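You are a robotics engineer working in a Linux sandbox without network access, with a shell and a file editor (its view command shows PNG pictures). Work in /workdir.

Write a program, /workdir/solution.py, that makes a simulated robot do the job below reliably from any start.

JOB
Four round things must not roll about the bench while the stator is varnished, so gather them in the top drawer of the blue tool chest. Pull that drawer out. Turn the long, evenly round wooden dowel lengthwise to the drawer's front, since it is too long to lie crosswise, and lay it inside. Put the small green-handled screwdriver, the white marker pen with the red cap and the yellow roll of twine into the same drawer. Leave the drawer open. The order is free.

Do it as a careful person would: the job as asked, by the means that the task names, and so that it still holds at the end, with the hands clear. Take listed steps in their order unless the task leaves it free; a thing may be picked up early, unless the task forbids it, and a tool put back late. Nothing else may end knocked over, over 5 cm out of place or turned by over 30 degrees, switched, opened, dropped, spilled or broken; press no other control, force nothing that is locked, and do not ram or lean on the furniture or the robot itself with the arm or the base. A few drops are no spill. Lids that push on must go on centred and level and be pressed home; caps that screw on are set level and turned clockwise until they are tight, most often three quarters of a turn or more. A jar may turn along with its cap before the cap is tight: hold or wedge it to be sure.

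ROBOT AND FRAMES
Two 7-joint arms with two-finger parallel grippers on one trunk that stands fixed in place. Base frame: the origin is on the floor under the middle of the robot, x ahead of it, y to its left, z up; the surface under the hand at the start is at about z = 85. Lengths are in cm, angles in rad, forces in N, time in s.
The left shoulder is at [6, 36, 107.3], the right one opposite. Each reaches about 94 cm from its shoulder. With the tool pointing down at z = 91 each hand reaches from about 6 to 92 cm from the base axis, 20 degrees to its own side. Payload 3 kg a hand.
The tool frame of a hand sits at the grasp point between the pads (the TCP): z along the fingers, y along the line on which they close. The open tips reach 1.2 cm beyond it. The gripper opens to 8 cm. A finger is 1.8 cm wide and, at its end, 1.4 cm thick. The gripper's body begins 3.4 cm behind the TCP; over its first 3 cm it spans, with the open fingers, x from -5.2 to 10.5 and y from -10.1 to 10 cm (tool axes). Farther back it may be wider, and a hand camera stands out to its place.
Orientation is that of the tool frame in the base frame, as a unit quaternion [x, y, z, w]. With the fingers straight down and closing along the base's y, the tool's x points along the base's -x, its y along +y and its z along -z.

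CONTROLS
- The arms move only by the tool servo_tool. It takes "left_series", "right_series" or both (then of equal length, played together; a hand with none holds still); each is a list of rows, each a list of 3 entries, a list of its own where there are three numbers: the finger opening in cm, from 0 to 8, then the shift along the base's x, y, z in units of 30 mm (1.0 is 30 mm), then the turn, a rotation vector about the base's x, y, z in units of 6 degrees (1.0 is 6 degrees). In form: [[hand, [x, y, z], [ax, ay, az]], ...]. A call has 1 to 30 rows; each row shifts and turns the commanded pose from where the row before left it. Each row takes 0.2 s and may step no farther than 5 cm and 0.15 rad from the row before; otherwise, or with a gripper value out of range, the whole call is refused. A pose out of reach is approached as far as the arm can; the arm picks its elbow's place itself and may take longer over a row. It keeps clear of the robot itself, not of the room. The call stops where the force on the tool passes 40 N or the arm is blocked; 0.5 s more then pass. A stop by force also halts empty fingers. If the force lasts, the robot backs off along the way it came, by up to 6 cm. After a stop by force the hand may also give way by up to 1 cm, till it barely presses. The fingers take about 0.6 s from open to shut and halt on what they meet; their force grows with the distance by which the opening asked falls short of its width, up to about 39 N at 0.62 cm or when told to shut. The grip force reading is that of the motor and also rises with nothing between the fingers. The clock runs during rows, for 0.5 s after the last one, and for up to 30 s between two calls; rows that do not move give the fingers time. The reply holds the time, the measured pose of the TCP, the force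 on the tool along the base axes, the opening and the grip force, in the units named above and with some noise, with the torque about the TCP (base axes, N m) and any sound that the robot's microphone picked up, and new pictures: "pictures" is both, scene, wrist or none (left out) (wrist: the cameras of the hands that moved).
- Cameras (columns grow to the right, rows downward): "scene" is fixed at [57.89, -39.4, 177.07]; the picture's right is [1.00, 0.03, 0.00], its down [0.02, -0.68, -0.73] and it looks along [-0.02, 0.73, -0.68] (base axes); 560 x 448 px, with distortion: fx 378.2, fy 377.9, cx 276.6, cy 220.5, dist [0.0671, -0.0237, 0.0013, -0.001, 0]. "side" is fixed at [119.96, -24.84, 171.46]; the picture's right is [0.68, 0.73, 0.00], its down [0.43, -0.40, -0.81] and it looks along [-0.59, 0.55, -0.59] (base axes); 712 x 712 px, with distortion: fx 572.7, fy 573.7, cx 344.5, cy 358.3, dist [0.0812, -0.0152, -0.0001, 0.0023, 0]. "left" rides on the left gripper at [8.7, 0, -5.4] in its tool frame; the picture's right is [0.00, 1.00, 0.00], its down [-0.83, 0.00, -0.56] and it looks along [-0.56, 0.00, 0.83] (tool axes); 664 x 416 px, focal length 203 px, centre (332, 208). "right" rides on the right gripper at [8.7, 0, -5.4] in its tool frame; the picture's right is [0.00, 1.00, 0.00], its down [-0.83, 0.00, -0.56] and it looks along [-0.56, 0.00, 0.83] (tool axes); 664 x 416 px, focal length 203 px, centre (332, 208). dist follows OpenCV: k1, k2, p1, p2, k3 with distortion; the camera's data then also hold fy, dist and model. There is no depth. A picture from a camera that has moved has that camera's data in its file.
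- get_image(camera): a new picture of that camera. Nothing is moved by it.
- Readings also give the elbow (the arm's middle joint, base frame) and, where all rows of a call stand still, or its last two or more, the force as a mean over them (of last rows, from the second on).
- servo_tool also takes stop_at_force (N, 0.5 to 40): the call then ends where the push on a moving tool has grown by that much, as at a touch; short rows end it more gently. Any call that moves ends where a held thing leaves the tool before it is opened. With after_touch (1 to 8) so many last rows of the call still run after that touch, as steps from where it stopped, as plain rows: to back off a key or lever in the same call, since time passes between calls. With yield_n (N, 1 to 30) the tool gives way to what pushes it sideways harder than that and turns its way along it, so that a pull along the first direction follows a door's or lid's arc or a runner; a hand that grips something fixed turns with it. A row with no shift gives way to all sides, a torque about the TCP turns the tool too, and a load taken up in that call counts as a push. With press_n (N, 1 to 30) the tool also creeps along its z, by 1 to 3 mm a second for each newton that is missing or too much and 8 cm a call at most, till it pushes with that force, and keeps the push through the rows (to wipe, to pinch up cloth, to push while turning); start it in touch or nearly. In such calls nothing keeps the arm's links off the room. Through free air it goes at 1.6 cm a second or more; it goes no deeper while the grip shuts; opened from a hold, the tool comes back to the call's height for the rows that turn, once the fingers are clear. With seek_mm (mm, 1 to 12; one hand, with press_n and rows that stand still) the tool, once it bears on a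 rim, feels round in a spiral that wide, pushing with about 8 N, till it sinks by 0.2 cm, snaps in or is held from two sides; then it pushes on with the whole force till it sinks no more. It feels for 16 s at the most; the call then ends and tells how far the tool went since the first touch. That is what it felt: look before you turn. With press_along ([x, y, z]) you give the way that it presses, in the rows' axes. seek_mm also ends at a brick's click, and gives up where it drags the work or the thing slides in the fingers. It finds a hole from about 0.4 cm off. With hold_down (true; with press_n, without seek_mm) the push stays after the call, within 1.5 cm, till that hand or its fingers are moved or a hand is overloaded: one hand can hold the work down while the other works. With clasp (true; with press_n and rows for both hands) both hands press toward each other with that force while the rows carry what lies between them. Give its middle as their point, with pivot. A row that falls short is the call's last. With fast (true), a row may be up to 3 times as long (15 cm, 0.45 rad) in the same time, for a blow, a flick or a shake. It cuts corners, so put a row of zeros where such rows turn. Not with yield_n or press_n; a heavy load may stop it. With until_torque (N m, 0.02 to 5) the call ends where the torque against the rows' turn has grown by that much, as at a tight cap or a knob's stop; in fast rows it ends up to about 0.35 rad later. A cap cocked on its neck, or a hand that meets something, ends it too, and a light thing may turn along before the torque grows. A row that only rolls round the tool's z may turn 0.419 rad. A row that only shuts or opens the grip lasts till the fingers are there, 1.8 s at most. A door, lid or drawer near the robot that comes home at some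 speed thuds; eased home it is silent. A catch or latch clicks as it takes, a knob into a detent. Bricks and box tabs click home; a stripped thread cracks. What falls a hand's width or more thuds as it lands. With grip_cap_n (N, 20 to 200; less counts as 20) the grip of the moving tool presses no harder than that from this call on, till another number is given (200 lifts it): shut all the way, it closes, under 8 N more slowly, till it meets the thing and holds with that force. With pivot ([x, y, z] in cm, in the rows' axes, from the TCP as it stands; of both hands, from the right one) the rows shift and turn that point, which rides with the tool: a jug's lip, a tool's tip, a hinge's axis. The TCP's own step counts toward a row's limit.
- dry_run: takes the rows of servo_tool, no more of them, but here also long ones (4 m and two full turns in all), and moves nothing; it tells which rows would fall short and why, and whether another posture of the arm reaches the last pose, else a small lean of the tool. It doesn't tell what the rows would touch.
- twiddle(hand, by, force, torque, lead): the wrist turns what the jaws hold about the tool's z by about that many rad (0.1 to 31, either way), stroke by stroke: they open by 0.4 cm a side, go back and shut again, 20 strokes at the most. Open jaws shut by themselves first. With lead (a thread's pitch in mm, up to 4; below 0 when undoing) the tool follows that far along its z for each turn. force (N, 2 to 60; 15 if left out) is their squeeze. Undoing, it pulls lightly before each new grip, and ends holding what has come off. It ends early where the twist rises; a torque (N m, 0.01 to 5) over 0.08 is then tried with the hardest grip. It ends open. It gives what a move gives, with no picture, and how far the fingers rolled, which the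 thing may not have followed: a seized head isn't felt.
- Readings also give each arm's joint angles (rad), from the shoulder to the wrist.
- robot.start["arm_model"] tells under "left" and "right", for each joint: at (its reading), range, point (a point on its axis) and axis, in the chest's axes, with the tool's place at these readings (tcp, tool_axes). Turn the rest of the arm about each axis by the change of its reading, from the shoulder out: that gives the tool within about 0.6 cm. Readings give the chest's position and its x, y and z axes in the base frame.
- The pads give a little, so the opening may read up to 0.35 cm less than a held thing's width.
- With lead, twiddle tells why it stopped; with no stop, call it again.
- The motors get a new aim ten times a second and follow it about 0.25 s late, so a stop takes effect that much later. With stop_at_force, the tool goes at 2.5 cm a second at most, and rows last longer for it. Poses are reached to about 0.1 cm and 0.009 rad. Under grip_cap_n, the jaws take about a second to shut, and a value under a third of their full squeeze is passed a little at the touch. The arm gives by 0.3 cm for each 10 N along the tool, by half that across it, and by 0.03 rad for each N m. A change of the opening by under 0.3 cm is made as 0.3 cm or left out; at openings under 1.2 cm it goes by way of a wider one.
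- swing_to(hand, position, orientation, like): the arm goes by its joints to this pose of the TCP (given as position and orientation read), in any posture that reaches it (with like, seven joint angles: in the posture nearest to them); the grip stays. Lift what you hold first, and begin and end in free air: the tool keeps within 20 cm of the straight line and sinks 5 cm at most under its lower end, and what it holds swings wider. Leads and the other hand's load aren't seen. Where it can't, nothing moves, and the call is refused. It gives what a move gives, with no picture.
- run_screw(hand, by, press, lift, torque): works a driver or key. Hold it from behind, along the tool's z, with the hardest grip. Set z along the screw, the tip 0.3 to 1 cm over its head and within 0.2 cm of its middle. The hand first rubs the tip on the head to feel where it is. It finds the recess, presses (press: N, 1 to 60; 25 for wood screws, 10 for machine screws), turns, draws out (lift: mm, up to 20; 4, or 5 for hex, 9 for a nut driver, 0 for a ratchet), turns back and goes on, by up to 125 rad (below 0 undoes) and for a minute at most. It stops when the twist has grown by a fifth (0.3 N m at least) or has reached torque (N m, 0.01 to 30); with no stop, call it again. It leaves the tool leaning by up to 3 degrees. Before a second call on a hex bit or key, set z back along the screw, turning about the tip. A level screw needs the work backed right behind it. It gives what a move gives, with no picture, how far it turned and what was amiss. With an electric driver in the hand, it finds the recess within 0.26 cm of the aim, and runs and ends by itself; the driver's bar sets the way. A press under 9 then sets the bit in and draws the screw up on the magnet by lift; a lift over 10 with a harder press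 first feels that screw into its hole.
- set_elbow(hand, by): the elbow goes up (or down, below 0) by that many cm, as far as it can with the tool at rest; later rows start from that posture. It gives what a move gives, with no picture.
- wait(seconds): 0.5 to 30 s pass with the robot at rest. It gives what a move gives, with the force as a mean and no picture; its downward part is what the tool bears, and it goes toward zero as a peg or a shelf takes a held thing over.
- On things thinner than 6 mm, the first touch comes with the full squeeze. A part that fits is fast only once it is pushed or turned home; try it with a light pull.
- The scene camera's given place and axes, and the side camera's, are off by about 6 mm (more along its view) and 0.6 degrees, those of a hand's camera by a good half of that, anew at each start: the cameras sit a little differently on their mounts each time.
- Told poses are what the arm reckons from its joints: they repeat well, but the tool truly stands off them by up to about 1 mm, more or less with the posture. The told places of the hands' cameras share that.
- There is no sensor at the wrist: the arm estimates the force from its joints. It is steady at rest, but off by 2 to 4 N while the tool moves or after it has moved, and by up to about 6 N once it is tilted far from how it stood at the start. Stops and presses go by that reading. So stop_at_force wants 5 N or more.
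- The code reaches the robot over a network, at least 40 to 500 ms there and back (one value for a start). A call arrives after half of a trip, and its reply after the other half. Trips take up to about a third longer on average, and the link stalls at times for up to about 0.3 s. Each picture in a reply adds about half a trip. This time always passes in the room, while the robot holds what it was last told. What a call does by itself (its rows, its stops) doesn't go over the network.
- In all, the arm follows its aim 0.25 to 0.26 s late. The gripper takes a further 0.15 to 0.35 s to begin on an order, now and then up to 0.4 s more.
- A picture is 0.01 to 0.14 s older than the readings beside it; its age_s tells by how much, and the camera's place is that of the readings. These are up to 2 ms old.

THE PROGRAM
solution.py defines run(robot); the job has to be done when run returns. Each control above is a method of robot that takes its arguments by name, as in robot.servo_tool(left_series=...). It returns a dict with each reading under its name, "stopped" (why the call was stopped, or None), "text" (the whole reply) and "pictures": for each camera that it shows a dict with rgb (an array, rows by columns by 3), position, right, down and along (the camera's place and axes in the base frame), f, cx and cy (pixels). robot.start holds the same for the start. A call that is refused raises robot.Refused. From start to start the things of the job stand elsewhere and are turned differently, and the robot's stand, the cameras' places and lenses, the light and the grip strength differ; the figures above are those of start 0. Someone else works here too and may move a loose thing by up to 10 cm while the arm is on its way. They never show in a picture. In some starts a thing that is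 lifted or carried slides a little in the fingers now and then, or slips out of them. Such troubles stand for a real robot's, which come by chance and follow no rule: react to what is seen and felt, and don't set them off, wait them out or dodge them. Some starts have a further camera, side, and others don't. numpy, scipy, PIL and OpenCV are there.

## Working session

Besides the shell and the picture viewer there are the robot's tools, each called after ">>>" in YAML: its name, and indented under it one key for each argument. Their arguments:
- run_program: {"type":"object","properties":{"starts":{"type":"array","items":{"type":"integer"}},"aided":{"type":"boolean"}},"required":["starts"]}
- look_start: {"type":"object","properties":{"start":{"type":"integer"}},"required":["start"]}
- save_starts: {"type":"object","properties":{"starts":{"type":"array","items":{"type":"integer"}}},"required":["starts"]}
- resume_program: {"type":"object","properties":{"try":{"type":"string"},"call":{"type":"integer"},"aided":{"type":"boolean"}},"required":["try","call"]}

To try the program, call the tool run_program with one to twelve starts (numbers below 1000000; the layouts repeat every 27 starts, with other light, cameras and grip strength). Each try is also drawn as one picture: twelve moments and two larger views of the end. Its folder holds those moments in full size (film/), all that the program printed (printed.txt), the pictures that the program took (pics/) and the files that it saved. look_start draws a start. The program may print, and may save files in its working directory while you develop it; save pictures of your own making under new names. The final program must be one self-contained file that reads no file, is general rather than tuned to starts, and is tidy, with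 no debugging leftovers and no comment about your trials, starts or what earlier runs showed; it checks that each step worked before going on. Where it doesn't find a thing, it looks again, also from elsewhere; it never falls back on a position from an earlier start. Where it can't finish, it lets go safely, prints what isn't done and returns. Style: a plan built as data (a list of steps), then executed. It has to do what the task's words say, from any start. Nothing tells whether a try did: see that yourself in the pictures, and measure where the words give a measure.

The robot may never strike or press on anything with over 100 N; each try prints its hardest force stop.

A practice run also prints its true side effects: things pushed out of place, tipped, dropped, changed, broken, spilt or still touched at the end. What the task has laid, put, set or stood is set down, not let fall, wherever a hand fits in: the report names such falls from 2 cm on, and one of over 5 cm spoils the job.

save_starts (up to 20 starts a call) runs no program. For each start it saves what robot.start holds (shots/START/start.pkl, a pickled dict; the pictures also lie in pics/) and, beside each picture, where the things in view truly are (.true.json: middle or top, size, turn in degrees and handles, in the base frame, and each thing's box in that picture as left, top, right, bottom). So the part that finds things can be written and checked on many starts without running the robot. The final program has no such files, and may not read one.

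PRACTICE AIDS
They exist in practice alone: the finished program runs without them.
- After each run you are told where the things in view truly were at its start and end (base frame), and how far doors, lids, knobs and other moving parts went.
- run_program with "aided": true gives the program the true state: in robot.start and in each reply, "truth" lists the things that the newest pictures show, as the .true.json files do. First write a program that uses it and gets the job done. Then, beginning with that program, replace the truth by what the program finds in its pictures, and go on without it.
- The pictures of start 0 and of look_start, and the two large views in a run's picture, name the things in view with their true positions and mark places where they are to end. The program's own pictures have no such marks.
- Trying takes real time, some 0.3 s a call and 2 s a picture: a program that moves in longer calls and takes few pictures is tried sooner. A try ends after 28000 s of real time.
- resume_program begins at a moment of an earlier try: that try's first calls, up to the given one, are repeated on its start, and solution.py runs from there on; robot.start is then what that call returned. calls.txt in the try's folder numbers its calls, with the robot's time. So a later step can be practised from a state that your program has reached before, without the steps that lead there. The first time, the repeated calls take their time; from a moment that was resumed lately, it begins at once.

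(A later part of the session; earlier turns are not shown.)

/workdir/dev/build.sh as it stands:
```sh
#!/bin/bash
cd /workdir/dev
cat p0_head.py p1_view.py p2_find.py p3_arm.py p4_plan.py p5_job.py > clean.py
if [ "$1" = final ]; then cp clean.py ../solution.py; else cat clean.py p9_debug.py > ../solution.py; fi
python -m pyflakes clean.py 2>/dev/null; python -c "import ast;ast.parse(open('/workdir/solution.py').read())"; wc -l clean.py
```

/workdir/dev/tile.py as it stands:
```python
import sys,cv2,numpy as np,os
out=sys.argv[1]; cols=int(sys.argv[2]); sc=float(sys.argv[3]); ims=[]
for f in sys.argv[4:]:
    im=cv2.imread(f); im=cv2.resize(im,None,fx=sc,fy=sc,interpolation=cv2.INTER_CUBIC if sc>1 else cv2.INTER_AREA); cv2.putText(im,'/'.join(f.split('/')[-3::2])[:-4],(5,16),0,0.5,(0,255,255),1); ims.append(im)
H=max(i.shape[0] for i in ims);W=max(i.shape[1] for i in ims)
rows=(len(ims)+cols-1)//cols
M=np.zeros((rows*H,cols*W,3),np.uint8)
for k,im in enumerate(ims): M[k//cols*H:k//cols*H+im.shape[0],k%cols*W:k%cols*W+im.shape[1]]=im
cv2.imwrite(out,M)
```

View /workdir/view/a.png

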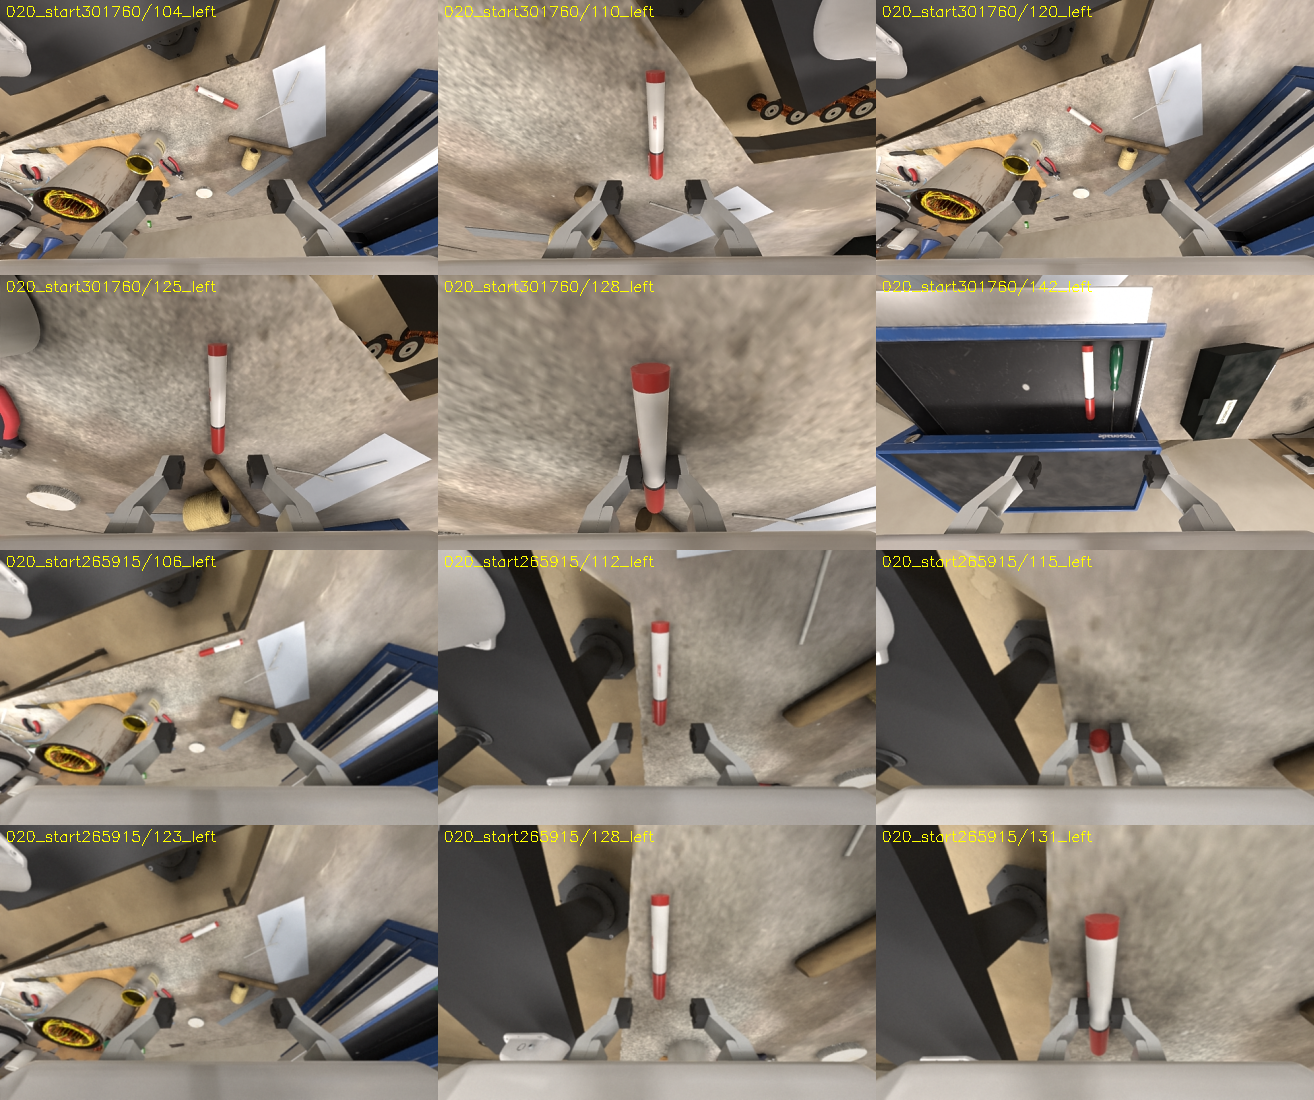

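```bash
cd /workdir/dev; ./build.sh final; cp ../solution.py final_v3.py; diff final_v2.py final_v3.py
```

```text
1527 clean.py
162a163
> PALE_COLOURS = ("yellow",)
246c247,248
<             self.likenesses[colour] = np.prod(fits, axis=0).astype(np.float32)
---
>             likeness = np.prod(fits, axis=0)
>             self.likenesses[colour] = np.float32(self.through_glare(likeness) if colour in PALE_COLOURS else likeness)
248a251,258
>     def through_glare(self, likeness):
>         """Overexposed patches have lost their colour, so each takes on the likeness of its border."""
>         glare = cv2.GaussianBlur(self.rgb[..., 1], (0, 0), 0.8) > 230
>         patches, count = ndimage.label(glare)
>         borders = (ndimage.grey_dilation(patches, 3) * ~glare).ravel()
>         total, length = (np.bincount(borders, weights, count + 1) for weights in (likeness.ravel(), None))
>         return np.maximum(likeness, glare * (total / np.maximum(length, 1))[patches])
> 
1264,1265c1274,1275
<         relief = Relief(views)
<         relief.leave_out(self.chest, 4.0)
---
>         self.relief = Relief(views)
>         self.relief.leave_out(self.chest, 4.0)
1268,1271c1278,1284
<                 self.on_bench[kind] = thing = find_thing(kind, views, BENCH_AREA, BENCH_Z)
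<                 if thing.fit > CLEAR_FIT:
<                     relief.leave_out(thing, 1.2 + 0.5 * kind.radius)
<         self.relief = relief
---
>                 self.note_on_bench(find_thing(kind, views, BENCH_AREA, BENCH_Z))
> 
>     def note_on_bench(self, thing):
>         """Remember the sighting; a clear one takes the place of the thing's own bump in the relief."""
>         self.on_bench[thing.kind] = thing
>         if thing.fit > CLEAR_FIT:
>             self.relief.leave_out(thing, 1.2 + 0.5 * thing.kind.radius)
1304c1317
<                 self.on_bench[kind] = thing
---
>                 self.note_on_bench(thing)
```

>>> run_program:
  starts: [46273,329549]

```text
start 46273: the program ran to its end; ended at 382 s after 160 calls; force stops 0; side effects: none; picture: runs/021_start46273/film.png
truly, at the start (base frame, cm): top tool chest drawer middle [74.9, 68.2, 108.0], slid to 0.0 (shut 0.0, open 17.5); wooden dowel middle [63.3, 31.5, 86.3], turned 58.0 degrees; small screwdriver middle [44.3, 22.0, 86.1], turned 102.0 degrees; marker pen middle [62.5, 14.3, 85.9], turned -26.0 degrees; lacing twine roll middle [66.9, 26.9, 87.7], turned -116.0 degrees
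truly, at the end (base frame, cm): top tool chest drawer middle [65.8, 53.3, 108.0], slid to 17.5 (shut 0.0, open 17.5); wooden dowel middle [71.2, 50.6, 108.3], turned -31.0 degrees; top tool chest drawer inside top [68.7, 58.1, 107.0], turned -31.0 degrees; small screwdriver middle [54.8, 66.2, 108.0], turned 58.0 degrees; marker pen middle [58.0, 61.8, 107.9], turned 59.0 degrees; lacing twine roll middle [64.8, 61.6, 109.7], turned -32.0 degrees
truly, parts that move: top tool chest drawer slides from 0 (shut) to 175 (open) mm: 0 at the start, 0 to 175 on the way, 175 at the end; second tool chest drawer slides from 0 (shut) to 175 (open) mm: 0 at the start, 0 to 0 on the way, 0 at the end; varnish brush bristles turns from -40 (shut) to 40 (open) degrees: 0.1 at the start, 0.1 to 0.1 on the way, 0.1 at the end; diagonal pliers handle turns from 0 (shut) to 32 (open) degrees: 0 at the start, 0 to 0 on the way, 0 at the end; third tool chest drawer slides from 0 (shut) to 175 (open) mm: 0 at the start, 0 to 0 on the way, 0 at the end; bottom tool chest drawer slides from 0 (shut) to 175 (open) mm: 0 at the start, 0 to 0 on the way, 0 at the end; black steel box lid turns from 0 (shut) to 110 (open) degrees: -0 at the start, -0 to -0 on the way, -0 at the end

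start 329549: the program ran to its end; ended at 468 s after 174 calls; force stops 0; side effects: none; picture: runs/021_start329549/film.png
truly, at the start (base frame, cm): top tool chest drawer middle [79.9, 63.2, 108.0], slid to 0.0 (shut 0.0, open 17.5); wooden dowel middle [68.3, 26.5, 86.3], turned 58.0 degrees; small screwdriver middle [52.7, 1.2, 86.1], turned -175.0 degrees; marker pen middle [49.1, 16.3, 85.9], turned 173.0 degrees; lacing twine roll middle [71.9, 21.9, 87.7], turned -116.0 degrees
truly, at the end (base frame, cm): top tool chest drawer middle [70.8, 48.2, 108.0], slid to 17.5 (shut 0.0, open 17.5); wooden dowel middle [74.9, 46.3, 108.3], turned -31.0 degrees; top tool chest drawer inside top [73.7, 53.1, 107.0], turned -31.0 degrees; small screwdriver middle [59.5, 62.0, 108.0], turned 58.0 degrees; marker pen middle [62.1, 57.3, 107.9], turned -121.0 degrees; lacing twine roll middle [69.5, 56.7, 109.7], turned -31.0 degrees
truly, parts that move: top tool chest drawer slides from 0 (shut) to 175 (open) mm: 0 at the start, 0 to 175 on the way, 175 at the end; diagonal pliers handle turns from 0 (shut) to 32 (open) degrees: 0 at the start, 0 to 0 on the way, 0 at the end; second tool chest drawer slides from 0 (shut) to 175 (open) mm: 0 at the start, 0 to 0 on the way, 0 at the end; third tool chest drawer slides from 0 (shut) to 175 (open) mm: 0 at the start, 0 to 0 on the way, 0 at the end; bottom tool chest drawer slides from 0 (shut) to 175 (open) mm: 0 at the start, 0 to 0 on the way, 0 at the end; black steel box lid turns from 0 (shut) to 110 (open) degrees: -0 at the start, -0 to -0 on the way, -0 at the end
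```

```bash
cd /workdir; python - <<'E'
import glob,random
used={int(d.split('start')[1]) for d in glob.glob('runs/*_start*')}
random.seed(20261224); L=list(range(27)); random.shuffle(L)
S=[]
for l in L:
    while True:
        s=random.randrange(200,37000)*27+l
        if s not in used: S.append(s); break
print(S[:9],S[9:18],S[18:])
E
```

```text
[779121, 574153, 227612, 235646, 819132, 927117, 70072, 244688, 566410] [955757, 84025, 441881, 292865, 573547, 683957, 143446, 367151, 210324] [355546, 165753, 758033, 66247, 329554, 937914, 590838, 854994, 757380]
```

>>> run_program:
  starts: [779121,574153,227612,235646,819132,927117,70072,244688,566410]

```text
start 779121: the program ran to its end; ended at 446 s after 162 calls; force stops 0; side effects: none; picture: runs/022_start779121/film.png
truly, at the start (base frame, cm): top tool chest drawer middle [74.8, 68.2, 108.0], slid to 0.0 (shut 0.0, open 17.5); wooden dowel middle [63.2, 31.5, 86.3], turned 58.0 degrees; small screwdriver middle [58.7, 10.7, 86.1], turned -133.0 degrees; marker pen middle [40.5, 24.8, 85.9], turned -146.0 degrees; lacing twine roll middle [66.9, 26.9, 87.7], turned -116.0 degrees
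truly, at the end (base frame, cm): top tool chest drawer middle [65.8, 53.3, 108.0], slid to 17.5 (shut 0.0, open 17.5); wooden dowel middle [71.3, 50.4, 108.3], turned 149.0 degrees; top tool chest drawer inside top [68.7, 58.1, 107.0], turned -31.0 degrees; small screwdriver middle [54.4, 66.6, 108.0], turned 59.0 degrees; marker pen middle [57.0, 62.3, 107.9], turned 59.0 degrees; lacing twine roll middle [64.3, 61.5, 109.7], turned -31.0 degrees
truly, parts that move: top tool chest drawer slides from 0 (shut) to 175 (open) mm: 0 at the start, 0 to 175 on the way, 175 at the end; second tool chest drawer slides from 0 (shut) to 175 (open) mm: 0 at the start, 0 to 0 on the way, 0 at the end; varnish brush bristles turns from -40 (shut) to 40 (open) degrees: 0.1 at the start, 0.1 to 0.1 on the way, 0.1 at the end; diagonal pliers handle turns from 0 (shut) to 32 (open) degrees: 0 at the start, 0 to 0 on the way, 0 at the end; third tool chest drawer slides from 0 (shut) to 175 (open) mm: 0 at the start, 0 to 0 on the way, 0 at the end; bottom tool chest drawer slides from 0 (shut) to 175 (open) mm: 0 at the start, 0 to 0 on the way, 0 at the end; black steel box lid turns from 0 (shut) to 110 (open) degrees: -0 at the start, -0 to -0 on the way, -0 at the end

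start 574153: the program ran to its end; ended at 415 s after 160 calls; force stops 0; side effects: none; picture: runs/022_start574153/film.png
truly, at the start (base frame, cm): top tool chest drawer middle [69.8, 68.2, 108.0], slid to 0.0 (shut 0.0, open 17.5); wooden dowel middle [58.2, 31.5, 86.3], turned 58.0 degrees; small screwdriver middle [54.5, 10.7, 86.1], turned -59.0 degrees; marker pen middle [37.4, 17.6, 85.9], turned -164.0 degrees; lacing twine roll middle [61.9, 26.9, 87.7], turned -116.0 degrees; varnish tin middle [44.9, -4.3, 91.5], turned -90.0 degrees
truly, at the end (base frame, cm): top tool chest drawer middle [60.8, 53.3, 108.0], slid to 17.5 (shut 0.0, open 17.5); wooden dowel middle [66.3, 50.6, 108.3], turned -31.0 degrees; top tool chest drawer inside top [63.7, 58.1, 107.0], turned -31.0 degrees; small screwdriver middle [49.1, 67.0, 108.0], turned 59.0 degrees; marker pen middle [51.5, 62.8, 107.9], turned -121.0 degrees; lacing twine roll middle [59.0, 61.9, 109.7], turned -32.0 degrees
truly, parts that move: top tool chest drawer slides from 0 (shut) to 175 (open) mm: 0 at the start, 0 to 175 on the way, 175 at the end; second tool chest drawer slides from 0 (shut) to 175 (open) mm: 0 at the start, 0 to 0 on the way, 0 at the end; third tool chest drawer slides from 0 (shut) to 175 (open) mm: 0 at the start, 0 to 0 on the way, 0 at the end; diagonal pliers handle turns from 0 (shut) to 32 (open) degrees: 0 at the start, 0 to 0 on the way, 0 at the end; varnish brush bristles turns from -40 (shut) to 40 (open) degrees: 0.1 at the start, 0.1 to 0.1 on the way, 0.1 at the end; bottom tool chest drawer slides from 0 (shut) to 175 (open) mm: 0 at the start, 0 to 0 on the way, 0 at the end; black steel box lid turns from 0 (shut) to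 110 (open) degrees: -0 at the start, -0 to -0 on the way, -0 at the end

start 227612: the program ran to its end; ended at 481 s after 191 calls; force stops 0; side effects: none; picture: runs/022_start227612/film.png
truly, at the start (base frame, cm): top tool chest drawer middle [74.9, 68.2, 108.0], slid to 0.0 (shut 0.0, open 17.5); wooden dowel middle [63.3, 31.5, 86.3], turned 58.0 degrees; small screwdriver middle [46.7, 11.6, 86.1], turned 30.0 degrees; marker pen middle [45.0, 30.1, 85.9], turned 180.0 degrees; lacing twine roll middle [66.9, 26.9, 87.7], turned -116.0 degrees
truly, at the end (base frame, cm): top tool chest drawer middle [65.8, 53.2, 108.0], slid to 17.5 (shut 0.0, open 17.5); wooden dowel middle [71.3, 50.3, 108.3], turned -31.0 degrees; top tool chest drawer inside top [68.7, 58.1, 107.0], turned -31.0 degrees; small screwdriver middle [54.5, 66.7, 108.0], turned 59.0 degrees; marker pen middle [57.2, 62.2, 107.8], turned -121.0 degrees; lacing twine roll middle [64.7, 61.4, 109.7], turned -31.0 degrees
truly, parts that move: top tool chest drawer slides from 0 (shut) to 175 (open) mm: 0 at the start, 0 to 175 on the way, 175 at the end; second tool chest drawer slides from 0 (shut) to 175 (open) mm: 0 at the start, 0 to 0 on the way, 0 at the end; varnish brush bristles turns from -40 (shut) to 40 (open) degrees: 0.1 at the start, 0.1 to 0.1 on the way, 0.1 at the end; diagonal pliers handle turns from 0 (shut) to 32 (open) degrees: 0 at the start, 0 to 0 on the way, 0 at the end; third tool chest drawer slides from 0 (shut) to 175 (open) mm: 0 at the start, 0 to 0 on the way, 0 at the end; bottom tool chest drawer slides from 0 (shut) to 175 (open) mm: 0 at the start, 0 to 0 on the way, 0 at the end; black steel box lid turns from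 0 (shut) to 110 (open) degrees: -0 at the start, -0 to -0 on the way, -0 at the end
Trouble: the left arm was stopped: stopped in row 4 (left hand): the held thing left the tool; the commanded pose is now the measured one

start 235646: the program ran to its end; ended at 440 s after 174 calls; force stops 0; side effects: none; picture: runs/022_start235646/film.png
truly, at the start (base frame, cm): top tool chest drawer middle [74.9, 68.2, 108.0], slid to 0.0 (shut 0.0, open 17.5); wooden dowel middle [63.3, 31.5, 86.3], turned 58.0 degrees; small screwdriver middle [55.3, 7.8, 86.1], turned 22.0 degrees; marker pen middle [48.1, 23.8, 85.9], turned -120.0 degrees; lacing twine roll middle [66.9, 26.9, 87.7], turned -116.0 degrees
truly, at the end (base frame, cm): top tool chest drawer middle [65.8, 53.3, 108.0], slid to 17.5 (shut 0.0, open 17.5); wooden dowel middle [71.7, 50.1, 108.3], turned -31.0 degrees; top tool chest drawer inside top [68.7, 58.1, 107.0], turned -31.0 degrees; small screwdriver middle [54.7, 66.4, 108.0], turned 59.0 degrees; marker pen middle [57.7, 61.9, 107.9], turned 59.0 degrees; lacing twine roll middle [64.8, 61.1, 109.7], turned -31.0 degrees
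truly, parts that move: top tool chest drawer slides from 0 (shut) to 175 (open) mm: 0 at the start, 0 to 175 on the way, 175 at the end; second tool chest drawer slides from 0 (shut) to 175 (open) mm: 0 at the start, 0 to 0 on the way, 0 at the end; varnish brush bristles turns from -40 (shut) to 40 (open) degrees: 0.1 at the start, 0.1 to 0.1 on the way, 0.1 at the end; diagonal pliers handle turns from 0 (shut) to 32 (open) degrees: 0 at the start, 0 to 0 on the way, 0 at the end; third tool chest drawer slides from 0 (shut) to 175 (open) mm: 0 at the start, 0 to 0 on the way, 0 at the end; bottom tool chest drawer slides from 0 (shut) to 175 (open) mm: 0 at the start, 0 to 0 on the way, 0 at the end; black steel box lid turns from 0 (shut) to 110 (open) degrees: -0 at the start, -0 to -0 on the way, -0 at the end

start 819132: the program ran to its end; ended at 407 s after 161 calls; force stops 0; side effects: none; picture: runs/022_start819132/film.png
truly, at the start (base frame, cm): top tool chest drawer middle [74.9, 68.2, 108.0], slid to 0.0 (shut 0.0, open 17.5); wooden dowel middle [63.3, 31.5, 86.3], turned 58.0 degrees; small screwdriver middle [46.7, 19.6, 86.1], turned 82.0 degrees; marker pen middle [61.0, 11.1, 85.9], turned 54.0 degrees; lacing twine roll middle [66.9, 26.9, 87.7], turned -116.0 degrees; varnish tin middle [49.9, -4.4, 91.5], turned -90.0 degrees
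truly, at the end (base frame, cm): top tool chest drawer middle [65.8, 53.3, 108.0], slid to 17.49 (shut 0.0, open 17.5); wooden dowel middle [71.6, 50.7, 108.3], turned -31.0 degrees; top tool chest drawer inside top [68.8, 58.1, 107.0], turned -31.0 degrees; small screwdriver middle [55.0, 66.8, 108.0], turned 59.0 degrees; marker pen middle [57.9, 62.4, 107.9], turned -122.0 degrees; lacing twine roll middle [65.4, 61.5, 109.7], turned 149.0 degrees
truly, parts that move: top tool chest drawer slides from 0 (shut) to 175 (open) mm: 0 at the start, 0 to 174.9 on the way, 174.9 at the end; second tool chest drawer slides from 0 (shut) to 175 (open) mm: 0 at the start, 0 to 0 on the way, 0 at the end; diagonal pliers handle turns from 0 (shut) to 32 (open) degrees: 0 at the start, 0 to 0 on the way, 0 at the end; third tool chest drawer slides from 0 (shut) to 175 (open) mm: 0 at the start, 0 to 0 on the way, 0 at the end; bottom tool chest drawer slides from 0 (shut) to 175 (open) mm: 0 at the start, 0 to 0 on the way, 0 at the end; black steel box lid turns from 0 (shut) to 110 (open) degrees: -0 at the start, -0 to -0 on the way, -0 at the end

start 927117: the program ran to its end; ended at 449 s after 162 calls; force stops 0; side effects: none; picture: runs/022_start927117/film.png
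truly, at the start (base frame, cm): top tool chest drawer middle [69.8, 73.2, 108.0], slid to 0.0 (shut 0.0, open 17.5); wooden dowel middle [58.2, 36.5, 86.3], turned 58.0 degrees; small screwdriver middle [48.1, 13.8, 86.1], turned 176.0 degrees; marker pen middle [36.6, 32.5, 85.9], turned -170.0 degrees; lacing twine roll middle [61.9, 31.9, 87.7], turned -116.0 degrees; varnish tin middle [44.9, 0.7, 91.5], turned -90.0 degrees
truly, at the end (base frame, cm): top tool chest drawer middle [60.8, 58.3, 108.0], slid to 17.5 (shut 0.0, open 17.5); wooden dowel middle [66.1, 55.3, 108.3], turned -31.0 degrees; top tool chest drawer inside top [63.7, 63.1, 107.0], turned -31.0 degrees; small screwdriver middle [49.3, 71.7, 108.0], turned 59.0 degrees; marker pen middle [52.4, 67.4, 107.9], turned 59.0 degrees; lacing twine roll middle [59.4, 66.4, 109.7], turned -31.0 degrees
truly, parts that move: top tool chest drawer slides from 0 (shut) to 175 (open) mm: 0 at the start, 0 to 175 on the way, 175 at the end; second tool chest drawer slides from 0 (shut) to 175 (open) mm: 0 at the start, 0 to 0 on the way, 0 at the end; diagonal pliers handle turns from 0 (shut) to 32 (open) degrees: 0 at the start, 0 to 0 on the way, 0 at the end; varnish brush bristles turns from -40 (shut) to 40 (open) degrees: 0.1 at the start, 0.1 to 0.1 on the way, 0.1 at the end; third tool chest drawer slides from 0 (shut) to 175 (open) mm: 0 at the start, 0 to 0 on the way, 0 at the end; bottom tool chest drawer slides from 0 (shut) to 175 (open) mm: 0 at the start, 0 to 0 on the way, 0 at the end; black steel box lid turns from 0 (shut) to 110 (open) degrees: -0 at the start, -0 to -0 on the way, -0 at the end

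start 70072: the program ran to its end; ended at 457 s after 182 calls; force stops 0; side effects: none; picture: runs/022_start70072/film.png
truly, at the start (base frame, cm): top tool chest drawer middle [69.9, 68.2, 108.0], slid to 0.0 (shut 0.0, open 17.5); wooden dowel middle [58.3, 31.5, 86.3], turned 58.0 degrees; small screwdriver middle [54.1, 9.4, 86.1], turned 92.0 degrees; marker pen middle [38.4, 13.7, 85.9], turned 109.0 degrees; lacing twine roll middle [61.9, 26.9, 87.7], turned -116.0 degrees; varnish tin middle [44.9, -4.4, 91.5], turned -90.0 degrees
truly, at the end (base frame, cm): top tool chest drawer middle [60.8, 53.3, 108.0], slid to 17.5 (shut 0.0, open 17.5); wooden dowel middle [66.2, 50.7, 108.3], turned -31.0 degrees; top tool chest drawer inside top [63.7, 58.1, 107.0], turned -31.0 degrees; small screwdriver middle [49.6, 66.9, 108.0], turned 59.0 degrees; marker pen middle [52.3, 62.8, 107.9], turned -121.0 degrees; lacing twine roll middle [59.1, 62.1, 109.7], turned -32.0 degrees
truly, parts that move: top tool chest drawer slides from 0 (shut) to 175 (open) mm: 0 at the start, 0 to 175 on the way, 175 at the end; second tool chest drawer slides from 0 (shut) to 175 (open) mm: 0 at the start, 0 to 0 on the way, 0 at the end; third tool chest drawer slides from 0 (shut) to 175 (open) mm: 0 at the start, 0 to 0 on the way, 0 at the end; diagonal pliers handle turns from 0 (shut) to 32 (open) degrees: 0 at the start, 0 to 0 on the way, 0 at the end; varnish brush bristles turns from -40 (shut) to 40 (open) degrees: 0.1 at the start, 0.1 to 0.1 on the way, 0.1 at the end; bottom tool chest drawer slides from 0 (shut) to 175 (open) mm: 0 at the start, 0 to 0 on the way, 0 at the end; black steel box lid turns from 0 (shut) to 110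 (open) degrees: -0 at the start, -0 to -0 on the way, -0 at the end

start 244688: the program ran to its end; ended at 462 s after 176 calls; force stops 0; side effects: none; picture: runs/022_start244688/film.png
truly, at the start (base frame, cm): top tool chest drawer middle [79.8, 63.2, 108.0], slid to 0.0 (shut 0.0, open 17.5); wooden dowel middle [68.2, 26.5, 86.3], turned 58.0 degrees; small screwdriver middle [52.7, 1.2, 86.1], turned -175.0 degrees; marker pen middle [49.1, 16.3, 85.9], turned 173.0 degrees; lacing twine roll middle [71.9, 21.9, 87.7], turned -116.0 degrees
truly, at the end (base frame, cm): top tool chest drawer middle [70.8, 48.3, 108.0], slid to 17.49 (shut 0.0, open 17.5); wooden dowel middle [75.0, 46.5, 108.3], turned -32.0 degrees; top tool chest drawer inside top [73.7, 53.1, 107.0], turned -31.0 degrees; small screwdriver middle [59.6, 62.1, 108.0], turned 59.0 degrees; marker pen middle [62.7, 57.7, 107.9], turned 59.0 degrees; lacing twine roll middle [69.7, 56.6, 109.7], turned -31.0 degrees
truly, parts that move: top tool chest drawer slides from 0 (shut) to 175 (open) mm: 0 at the start, 0 to 175 on the way, 174.9 at the end; diagonal pliers handle turns from 0 (shut) to 32 (open) degrees: 0 at the start, 0 to 0 on the way, 0 at the end; second tool chest drawer slides from 0 (shut) to 175 (open) mm: 0 at the start, 0 to 0 on the way, 0 at the end; third tool chest drawer slides from 0 (shut) to 175 (open) mm: 0 at the start, 0 to 0 on the way, 0 at the end; bottom tool chest drawer slides from 0 (shut) to 175 (open) mm: 0 at the start, 0 to 0 on the way, 0 at the end; black steel box lid turns from 0 (shut) to 110 (open) degrees: -0 at the start, -0 to -0 on the way, -0 at the end

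start 566410: the program ran to its end; ended at 441 s after 174 calls; force stops 0; side effects: none; picture: runs/022_start566410/film.png
truly, at the start (base frame, cm): top tool chest drawer middle [74.9, 73.2, 108.0], slid to 0.0 (shut 0.0, open 17.5); wooden dowel middle [63.3, 36.5, 86.3], turned 58.0 degrees; small screwdriver middle [49.2, 14.8, 86.1], turned 49.0 degrees; marker pen middle [42.1, 34.2, 85.9], turned 68.0 degrees; lacing twine roll middle [66.9, 31.9, 87.7], turned -116.0 degrees; varnish tin middle [49.9, 0.6, 91.5], turned -90.0 degrees; black steel box lid middle [26.9, 99.3, 95.2], turned to -0.0 degrees (shut 0.0, open 110.0)
truly, at the end (base frame, cm): top tool chest drawer middle [65.8, 58.3, 108.0], slid to 17.5 (shut 0.0, open 17.5); wooden dowel middle [71.3, 55.6, 108.3], turned -32.0 degrees; top tool chest drawer inside top [68.7, 63.1, 107.0], turned -31.0 degrees; small screwdriver middle [54.5, 71.9, 108.0], turned 59.0 degrees; marker pen middle [57.1, 67.5, 107.9], turned -121.0 degrees; lacing twine roll middle [64.6, 66.5, 109.7], turned -29.0 degrees; black steel box lid middle [26.9, 99.3, 95.2], turned to -0.0 degrees (shut 0.0, open 110.0)
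truly, parts that move: top tool chest drawer slides from 0 (shut) to 175 (open) mm: 0 at the start, 0 to 175 on the way, 175 at the end; black steel box lid turns from 0 (shut) to 110 (open) degrees: -0 at the start, -0 to -0 on the way, -0 at the end; varnish brush bristles turns from -40 (shut) to 40 (open) degrees: 0.1 at the start, 0.1 to 0.1 on the way, 0.1 at the end; diagonal pliers handle turns from 0 (shut) to 32 (open) degrees: 0 at the start, 0 to 0 on the way, 0 at the end; second tool chest drawer slides from 0 (shut) to 175 (open) mm: 0 at the start, 0 to 0 on the way, 0 at the end; third tool chest drawer slides from 0 (shut) to 175 (open) mm: 0 at the start, 0 to 0 on the way, 0 at the end; bottom tool chest drawer slides from 0 (shut) to 175 (open) mm: 0 at the start, 0 to 0 on the way, 0 at the end
```

>>> run_program:
  starts: [955757,84025,441881,292865,573547,683957,143446,367151,210324]

```text
start 955757: the program ran to its end; ended at 381 s after 161 calls; force stops 0; side effects: none; picture: runs/023_start955757/film.png
truly, at the start (base frame, cm): top tool chest drawer middle [74.9, 68.2, 108.0], slid to 0.0 (shut 0.0, open 17.5); wooden dowel middle [63.3, 31.5, 86.3], turned 58.0 degrees; small screwdriver middle [64.4, 10.7, 86.1], turned 58.0 degrees; marker pen middle [43.0, 21.7, 85.9], turned -168.0 degrees; lacing twine roll middle [66.9, 26.9, 87.7], turned -116.0 degrees
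truly, at the end (base frame, cm): top tool chest drawer middle [65.8, 53.3, 108.0], slid to 17.5 (shut 0.0, open 17.5); wooden dowel middle [71.3, 50.3, 108.3], turned 149.0 degrees; top tool chest drawer inside top [68.7, 58.1, 107.0], turned -31.0 degrees; small screwdriver middle [54.7, 66.6, 108.0], turned 59.0 degrees; marker pen middle [57.5, 62.3, 107.9], turned 59.0 degrees; lacing twine roll middle [64.6, 61.4, 109.7], turned -31.0 degrees
truly, parts that move: top tool chest drawer slides from 0 (shut) to 175 (open) mm: 0 at the start, 0 to 175 on the way, 175 at the end; second tool chest drawer slides from 0 (shut) to 175 (open) mm: 0 at the start, 0 to 0 on the way, 0 at the end; varnish brush bristles turns from -40 (shut) to 40 (open) degrees: 0.1 at the start, 0.1 to 0.1 on the way, 0.1 at the end; diagonal pliers handle turns from 0 (shut) to 32 (open) degrees: 0 at the start, 0 to 0 on the way, 0 at the end; third tool chest drawer slides from 0 (shut) to 175 (open) mm: 0 at the start, 0 to 0 on the way, 0 at the end; bottom tool chest drawer slides from 0 (shut) to 175 (open) mm: 0 at the start, 0 to 0 on the way, 0 at the end; black steel box lid turns from 0 (shut) to 110 (open) degrees: -0 at the start, -0 to -0 on the way, -0 at the end

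start 84025: the program ran to its end; ended at 368 s after 160 calls; force stops 0; side effects: none; picture: runs/023_start84025/film.png
truly, at the start (base frame, cm): top tool chest drawer middle [74.9, 68.2, 108.0], slid to 0.0 (shut 0.0, open 17.5); wooden dowel middle [63.3, 31.5, 86.3], turned 58.0 degrees; small screwdriver middle [64.8, 10.3, 86.1], turned 111.0 degrees; marker pen middle [43.5, 28.4, 85.9], turned 69.0 degrees; lacing twine roll middle [66.9, 26.9, 87.7], turned -116.0 degrees
truly, at the end (base frame, cm): top tool chest drawer middle [65.8, 53.3, 108.0], slid to 17.5 (shut 0.0, open 17.5); wooden dowel middle [71.0, 50.6, 108.3], turned 149.0 degrees; top tool chest drawer inside top [68.7, 58.1, 107.0], turned -31.0 degrees; small screwdriver middle [54.0, 67.3, 108.0], turned 60.0 degrees; marker pen middle [56.7, 62.8, 107.9], turned 59.0 degrees; lacing twine roll middle [63.8, 61.8, 109.7], turned -31.0 degrees
truly, parts that move: top tool chest drawer slides from 0 (shut) to 175 (open) mm: 0 at the start, 0 to 175 on the way, 175 at the end; second tool chest drawer slides from 0 (shut) to 175 (open) mm: 0 at the start, 0 to 0 on the way, 0 at the end; diagonal pliers handle turns from 0 (shut) to 32 (open) degrees: 0 at the start, 0 to 0 on the way, 0 at the end; third tool chest drawer slides from 0 (shut) to 175 (open) mm: 0 at the start, 0 to 0 on the way, 0 at the end; bottom tool chest drawer slides from 0 (shut) to 175 (open) mm: 0 at the start, 0 to 0 on the way, 0 at the end; black steel box lid turns from 0 (shut) to 110 (open) degrees: -0 at the start, -0 to -0 on the way, -0 at the end

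start 441881: the program ran to its end; ended at 384 s after 160 calls; force stops 0; side effects: none; picture: runs/023_start441881/film.png
truly, at the start (base frame, cm): top tool chest drawer middle [69.8, 73.2, 108.0], slid to 0.0 (shut 0.0, open 17.5); wooden dowel middle [58.2, 36.5, 86.3], turned 58.0 degrees; small screwdriver middle [41.3, 13.4, 86.1], turned -29.0 degrees; marker pen middle [35.9, 26.3, 85.9], turned -155.0 degrees; lacing twine roll middle [61.9, 31.9, 87.7], turned -116.0 degrees
truly, at the end (base frame, cm): top tool chest drawer middle [60.8, 58.3, 108.0], slid to 17.5 (shut 0.0, open 17.5); wooden dowel middle [65.9, 55.7, 108.3], turned 149.0 degrees; top tool chest drawer inside top [63.7, 63.1, 107.0], turned -31.0 degrees; small screwdriver middle [49.5, 71.4, 108.0], turned 59.0 degrees; marker pen middle [52.1, 67.4, 107.9], turned -121.0 degrees; lacing twine roll middle [59.7, 66.6, 109.7], turned -31.0 degrees
truly, parts that move: top tool chest drawer slides from 0 (shut) to 175 (open) mm: 0 at the start, 0 to 175 on the way, 175 at the end; second tool chest drawer slides from 0 (shut) to 175 (open) mm: 0 at the start, 0 to 0 on the way, 0 at the end; diagonal pliers handle turns from 0 (shut) to 32 (open) degrees: 0 at the start, 0 to 0 on the way, 0 at the end; varnish brush bristles turns from -40 (shut) to 40 (open) degrees: 0.1 at the start, 0.1 to 0.1 on the way, 0.1 at the end; third tool chest drawer slides from 0 (shut) to 175 (open) mm: 0 at the start, 0 to 0 on the way, 0 at the end; bottom tool chest drawer slides from 0 (shut) to 175 (open) mm: 0 at the start, 0 to 0 on the way, 0 at the end; black steel box lid turns from 0 (shut) to 110 (open) degrees: -0 at the start, -0 to -0 on the way, -0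 at the end

start 292865: the program ran to its end; ended at 421 s after 160 calls; force stops 0; side effects: none; picture: runs/023_start292865/film.png
truly, at the start (base frame, cm): top tool chest drawer middle [69.9, 68.2, 108.0], slid to 0.0 (shut 0.0, open 17.5); wooden dowel middle [58.3, 31.5, 86.3], turned 58.0 degrees; small screwdriver middle [48.0, 13.3, 86.1], turned -18.0 degrees; marker pen middle [37.8, 26.6, 85.9], turned 29.0 degrees; lacing twine roll middle [61.9, 26.9, 87.7], turned -116.0 degrees
truly, at the end (base frame, cm): top tool chest drawer middle [60.8, 53.3, 108.0], slid to 17.5 (shut 0.0, open 17.5); wooden dowel middle [65.5, 50.9, 108.3], turned 149.0 degrees; top tool chest drawer inside top [63.7, 58.1, 107.0], turned -31.0 degrees; small screwdriver middle [49.1, 67.0, 108.0], turned 59.0 degrees; marker pen middle [51.9, 62.8, 107.9], turned 59.0 degrees; lacing twine roll middle [59.0, 62.1, 109.7], turned -31.0 degrees
truly, parts that move: top tool chest drawer slides from 0 (shut) to 175 (open) mm: 0 at the start, 0 to 175 on the way, 175 at the end; second tool chest drawer slides from 0 (shut) to 175 (open) mm: 0 at the start, 0 to 0 on the way, 0 at the end; third tool chest drawer slides from 0 (shut) to 175 (open) mm: 0 at the start, 0 to 0 on the way, 0 at the end; diagonal pliers handle turns from 0 (shut) to 32 (open) degrees: 0 at the start, 0 to 0 on the way, 0 at the end; varnish brush bristles turns from -40 (shut) to 40 (open) degrees: 0.1 at the start, 0.1 to 0.1 on the way, 0.1 at the end; bottom tool chest drawer slides from 0 (shut) to 175 (open) mm: 0 at the start, 0 to 0 on the way, 0 at the end; black steel box lid turns from 0 (shut) to 110 (open) degrees: -0 at the start, -0 to -0 on the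 way, -0 at the end

start 573547: the program ran to its end; ended at 438 s after 173 calls; force stops 0; side effects: none; picture: runs/023_start573547/film.png
truly, at the start (base frame, cm): top tool chest drawer middle [69.9, 73.2, 108.0], slid to 0.0 (shut 0.0, open 17.5); wooden dowel middle [58.3, 36.5, 86.3], turned 58.0 degrees; small screwdriver middle [39.7, 17.8, 86.1], turned -45.0 degrees; marker pen middle [34.0, 34.0, 85.9], turned -102.0 degrees; lacing twine roll middle [61.9, 31.9, 87.7], turned -116.0 degrees; varnish tin middle [44.9, 0.6, 91.5], turned -90.0 degrees
truly, at the end (base frame, cm): top tool chest drawer middle [60.8, 58.3, 108.0], slid to 17.5 (shut 0.0, open 17.5); wooden dowel middle [66.3, 55.4, 108.3], turned -31.0 degrees; top tool chest drawer inside top [63.7, 63.1, 107.0], turned -31.0 degrees; small screwdriver middle [49.2, 71.9, 108.0], turned 59.0 degrees; marker pen middle [51.7, 67.8, 107.9], turned -121.0 degrees; lacing twine roll middle [59.0, 66.7, 109.7], turned -31.0 degrees
truly, parts that move: top tool chest drawer slides from 0 (shut) to 175 (open) mm: 0 at the start, 0 to 175 on the way, 175 at the end; second tool chest drawer slides from 0 (shut) to 175 (open) mm: 0 at the start, 0 to 0 on the way, 0 at the end; diagonal pliers handle turns from 0 (shut) to 32 (open) degrees: 0 at the start, 0 to 0 on the way, 0 at the end; varnish brush bristles turns from -40 (shut) to 40 (open) degrees: 0.1 at the start, 0.1 to 0.1 on the way, 0.1 at the end; third tool chest drawer slides from 0 (shut) to 175 (open) mm: 0 at the start, 0 to 0 on the way, 0 at the end; bottom tool chest drawer slides from 0 (shut) to 175 (open) mm: 0 at the start, 0 to 0 on the way, 0 at the end; black steel box lid turns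 from 0 (shut) to 110 (open) degrees: -0 at the start, -0 to -0 on the way, -0 at the end

start 683957: the program ran to its end; ended at 410 s after 161 calls; force stops 0; side effects: none; picture: runs/023_start683957/film.png
truly, at the start (base frame, cm): top tool chest drawer middle [69.9, 68.2, 108.0], slid to 0.0 (shut 0.0, open 17.5); wooden dowel middle [58.3, 31.5, 86.3], turned 58.0 degrees; small screwdriver middle [37.5, 21.7, 86.1], turned -116.0 degrees; marker pen middle [54.3, 12.7, 85.9], turned -60.0 degrees; lacing twine roll middle [61.9, 26.9, 87.7], turned -116.0 degrees; varnish tin middle [44.9, -4.4, 91.5], turned -90.0 degrees
truly, at the end (base frame, cm): top tool chest drawer middle [60.8, 53.3, 108.0], slid to 17.5 (shut 0.0, open 17.5); wooden dowel middle [66.3, 50.6, 108.3], turned -32.0 degrees; top tool chest drawer inside top [63.7, 58.1, 107.0], turned -31.0 degrees; small screwdriver middle [49.4, 67.1, 108.0], turned 59.0 degrees; marker pen middle [52.7, 62.4, 107.9], turned 59.0 degrees; lacing twine roll middle [59.8, 61.3, 109.7], turned -31.0 degrees
truly, parts that move: top tool chest drawer slides from 0 (shut) to 175 (open) mm: 0 at the start, 0 to 175 on the way, 175 at the end; second tool chest drawer slides from 0 (shut) to 175 (open) mm: 0 at the start, 0 to 0 on the way, 0 at the end; third tool chest drawer slides from 0 (shut) to 175 (open) mm: 0 at the start, 0 to 0 on the way, 0 at the end; diagonal pliers handle turns from 0 (shut) to 32 (open) degrees: 0 at the start, 0 to 0 on the way, 0 at the end; varnish brush bristles turns from -40 (shut) to 40 (open) degrees: 0.1 at the start, 0.1 to 0.1 on the way, 0.1 at the end; bottom tool chest drawer slides from 0 (shut) to 175 (open) mm: 0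 at the start, 0 to 0 on the way, 0 at the end; black steel box lid turns from 0 (shut) to 110 (open) degrees: -0 at the start, -0 to -0 on the way, -0 at the end

start 143446: the program ran to its end; ended at 398 s after 160 calls; force stops 0; side effects: none; picture: runs/023_start143446/film.png
truly, at the start (base frame, cm): top tool chest drawer middle [74.8, 68.2, 108.0], slid to 0.0 (shut 0.0, open 17.5); wooden dowel middle [63.2, 31.5, 86.3], turned 58.0 degrees; small screwdriver middle [44.3, 22.0, 86.1], turned 102.0 degrees; marker pen middle [62.5, 14.3, 85.9], turned -26.0 degrees; lacing twine roll middle [66.9, 26.9, 87.7], turned -116.0 degrees
truly, at the end (base frame, cm): top tool chest drawer middle [65.8, 53.3, 108.0], slid to 17.49 (shut 0.0, open 17.5); wooden dowel middle [71.1, 50.7, 108.3], turned -31.0 degrees; top tool chest drawer inside top [68.7, 58.1, 107.0], turned -31.0 degrees; small screwdriver middle [54.0, 67.0, 108.0], turned 59.0 degrees; marker pen middle [56.7, 62.9, 107.9], turned 59.0 degrees; lacing twine roll middle [63.9, 62.3, 109.7], turned -31.0 degrees
truly, parts that move: top tool chest drawer slides from 0 (shut) to 175 (open) mm: 0 at the start, 0 to 175 on the way, 174.9 at the end; second tool chest drawer slides from 0 (shut) to 175 (open) mm: 0 at the start, 0 to 0 on the way, 0 at the end; diagonal pliers handle turns from 0 (shut) to 32 (open) degrees: 0 at the start, 0 to 0 on the way, 0 at the end; third tool chest drawer slides from 0 (shut) to 175 (open) mm: 0 at the start, 0 to 0 on the way, 0 at the end; bottom tool chest drawer slides from 0 (shut) to 175 (open) mm: 0 at the start, 0 to 0 on the way, 0 at the end; black steel box lid turns from 0 (shut) to 110 (open) degrees: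 -0 at the start, -0 to -0 on the way, -0 at the end

start 367151: the program ran to its end; ended at 426 s after 174 calls; force stops 0; side effects: none; picture: runs/023_start367151/film.png
truly, at the start (base frame, cm): top tool chest drawer middle [69.8, 68.2, 108.0], slid to 0.0 (shut 0.0, open 17.5); wooden dowel middle [58.2, 31.5, 86.3], turned 58.0 degrees; small screwdriver middle [52.2, 7.3, 86.1], turned 0.0 degrees; marker pen middle [40.4, 16.1, 85.9], turned -160.0 degrees; lacing twine roll middle [61.9, 26.9, 87.7], turned -116.0 degrees; varnish tin middle [44.9, -4.3, 91.5], turned -90.0 degrees
truly, at the end (base frame, cm): top tool chest drawer middle [60.8, 53.3, 108.0], slid to 17.5 (shut 0.0, open 17.5); wooden dowel middle [66.8, 50.1, 108.3], turned -31.0 degrees; top tool chest drawer inside top [63.7, 58.1, 107.0], turned -31.0 degrees; small screwdriver middle [49.9, 66.6, 108.0], turned 60.0 degrees; marker pen middle [52.9, 62.0, 107.9], turned 59.0 degrees; lacing twine roll middle [60.0, 61.1, 109.7], turned -31.0 degrees
truly, parts that move: top tool chest drawer slides from 0 (shut) to 175 (open) mm: 0 at the start, 0 to 175 on the way, 175 at the end; second tool chest drawer slides from 0 (shut) to 175 (open) mm: 0 at the start, 0 to 0 on the way, 0 at the end; third tool chest drawer slides from 0 (shut) to 175 (open) mm: 0 at the start, 0 to 0 on the way, 0 at the end; diagonal pliers handle turns from 0 (shut) to 32 (open) degrees: 0 at the start, 0 to 0 on the way, 0 at the end; varnish brush bristles turns from -40 (shut) to 40 (open) degrees: 0.1 at the start, 0.1 to 0.1 on the way, 0.1 at the end; bottom tool chest drawer slides from 0 (shut) to 175 (open) mm: 0 at the start, 0 to 0 on the way, 0 at the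 end; black steel box lid turns from 0 (shut) to 110 (open) degrees: -0 at the start, -0 to -0 on the way, -0 at the end

start 210324: the program ran to its end; ended at 545 s after 184 calls; force stops 0; side effects: none; picture: runs/023_start210324/film.png
truly, at the start (base frame, cm): top tool chest drawer middle [84.8, 58.2, 108.0], slid to 0.0 (shut 0.0, open 17.5); wooden dowel middle [73.2, 21.5, 86.3], turned 58.0 degrees; small screwdriver middle [58.7, -3.3, 86.1], turned 154.0 degrees; marker pen middle [56.7, 10.8, 85.9], turned 75.0 degrees; lacing twine roll middle [76.9, 16.9, 87.7], turned -116.0 degrees
truly, at the end (base frame, cm): top tool chest drawer middle [75.8, 43.3, 108.0], slid to 17.5 (shut 0.0, open 17.5); wooden dowel middle [77.6, 42.8, 108.3], turned -31.0 degrees; top tool chest drawer inside top [78.7, 48.1, 107.0], turned -31.0 degrees; small screwdriver middle [64.2, 56.9, 108.0], turned 59.0 degrees; marker pen middle [67.0, 52.5, 107.9], turned -121.0 degrees; lacing twine roll middle [73.9, 52.1, 109.7], turned -31.0 degrees
truly, parts that move: top tool chest drawer slides from 0 (shut) to 175 (open) mm: 0 at the start, 0 to 175 on the way, 175 at the end; second tool chest drawer slides from 0 (shut) to 175 (open) mm: 0 at the start, 0 to 0 on the way, 0 at the end; third tool chest drawer slides from 0 (shut) to 175 (open) mm: 0 at the start, 0 to 0 on the way, 0 at the end; bottom tool chest drawer slides from 0 (shut) to 175 (open) mm: 0 at the start, 0 to 0 on the way, 0 at the end; diagonal pliers handle turns from 0 (shut) to 32 (open) degrees: 0 at the start, 0 to 0 on the way, 0 at the end; black steel box lid turns from 0 (shut) to 110 (open) degrees: -0 at the start, -0 to -0 on the way, -0 at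 the end
```

```bash
cd /workdir/runs; python - <<'E'
import glob,os
F=sorted(glob.glob('/workdir/runs/022_start227612/pics/*_left.png'))[1:]
print([os.path.basename(f)[:3] for f in F[17:]])
os.system('python /workdir/dev/tile.py /workdir/view/a.png 4 0.5 '+' '.join(F[18:38]))
E
```

```text
['073', '076', '082', '085', '092', '098', '101', '117', '119', '121', '126', '130', '137', '140', '142', '147', '150', '164', '166', '168', '173', '177', '191', '193', '195', '201', '204', '219', '221', '223', '225']
```

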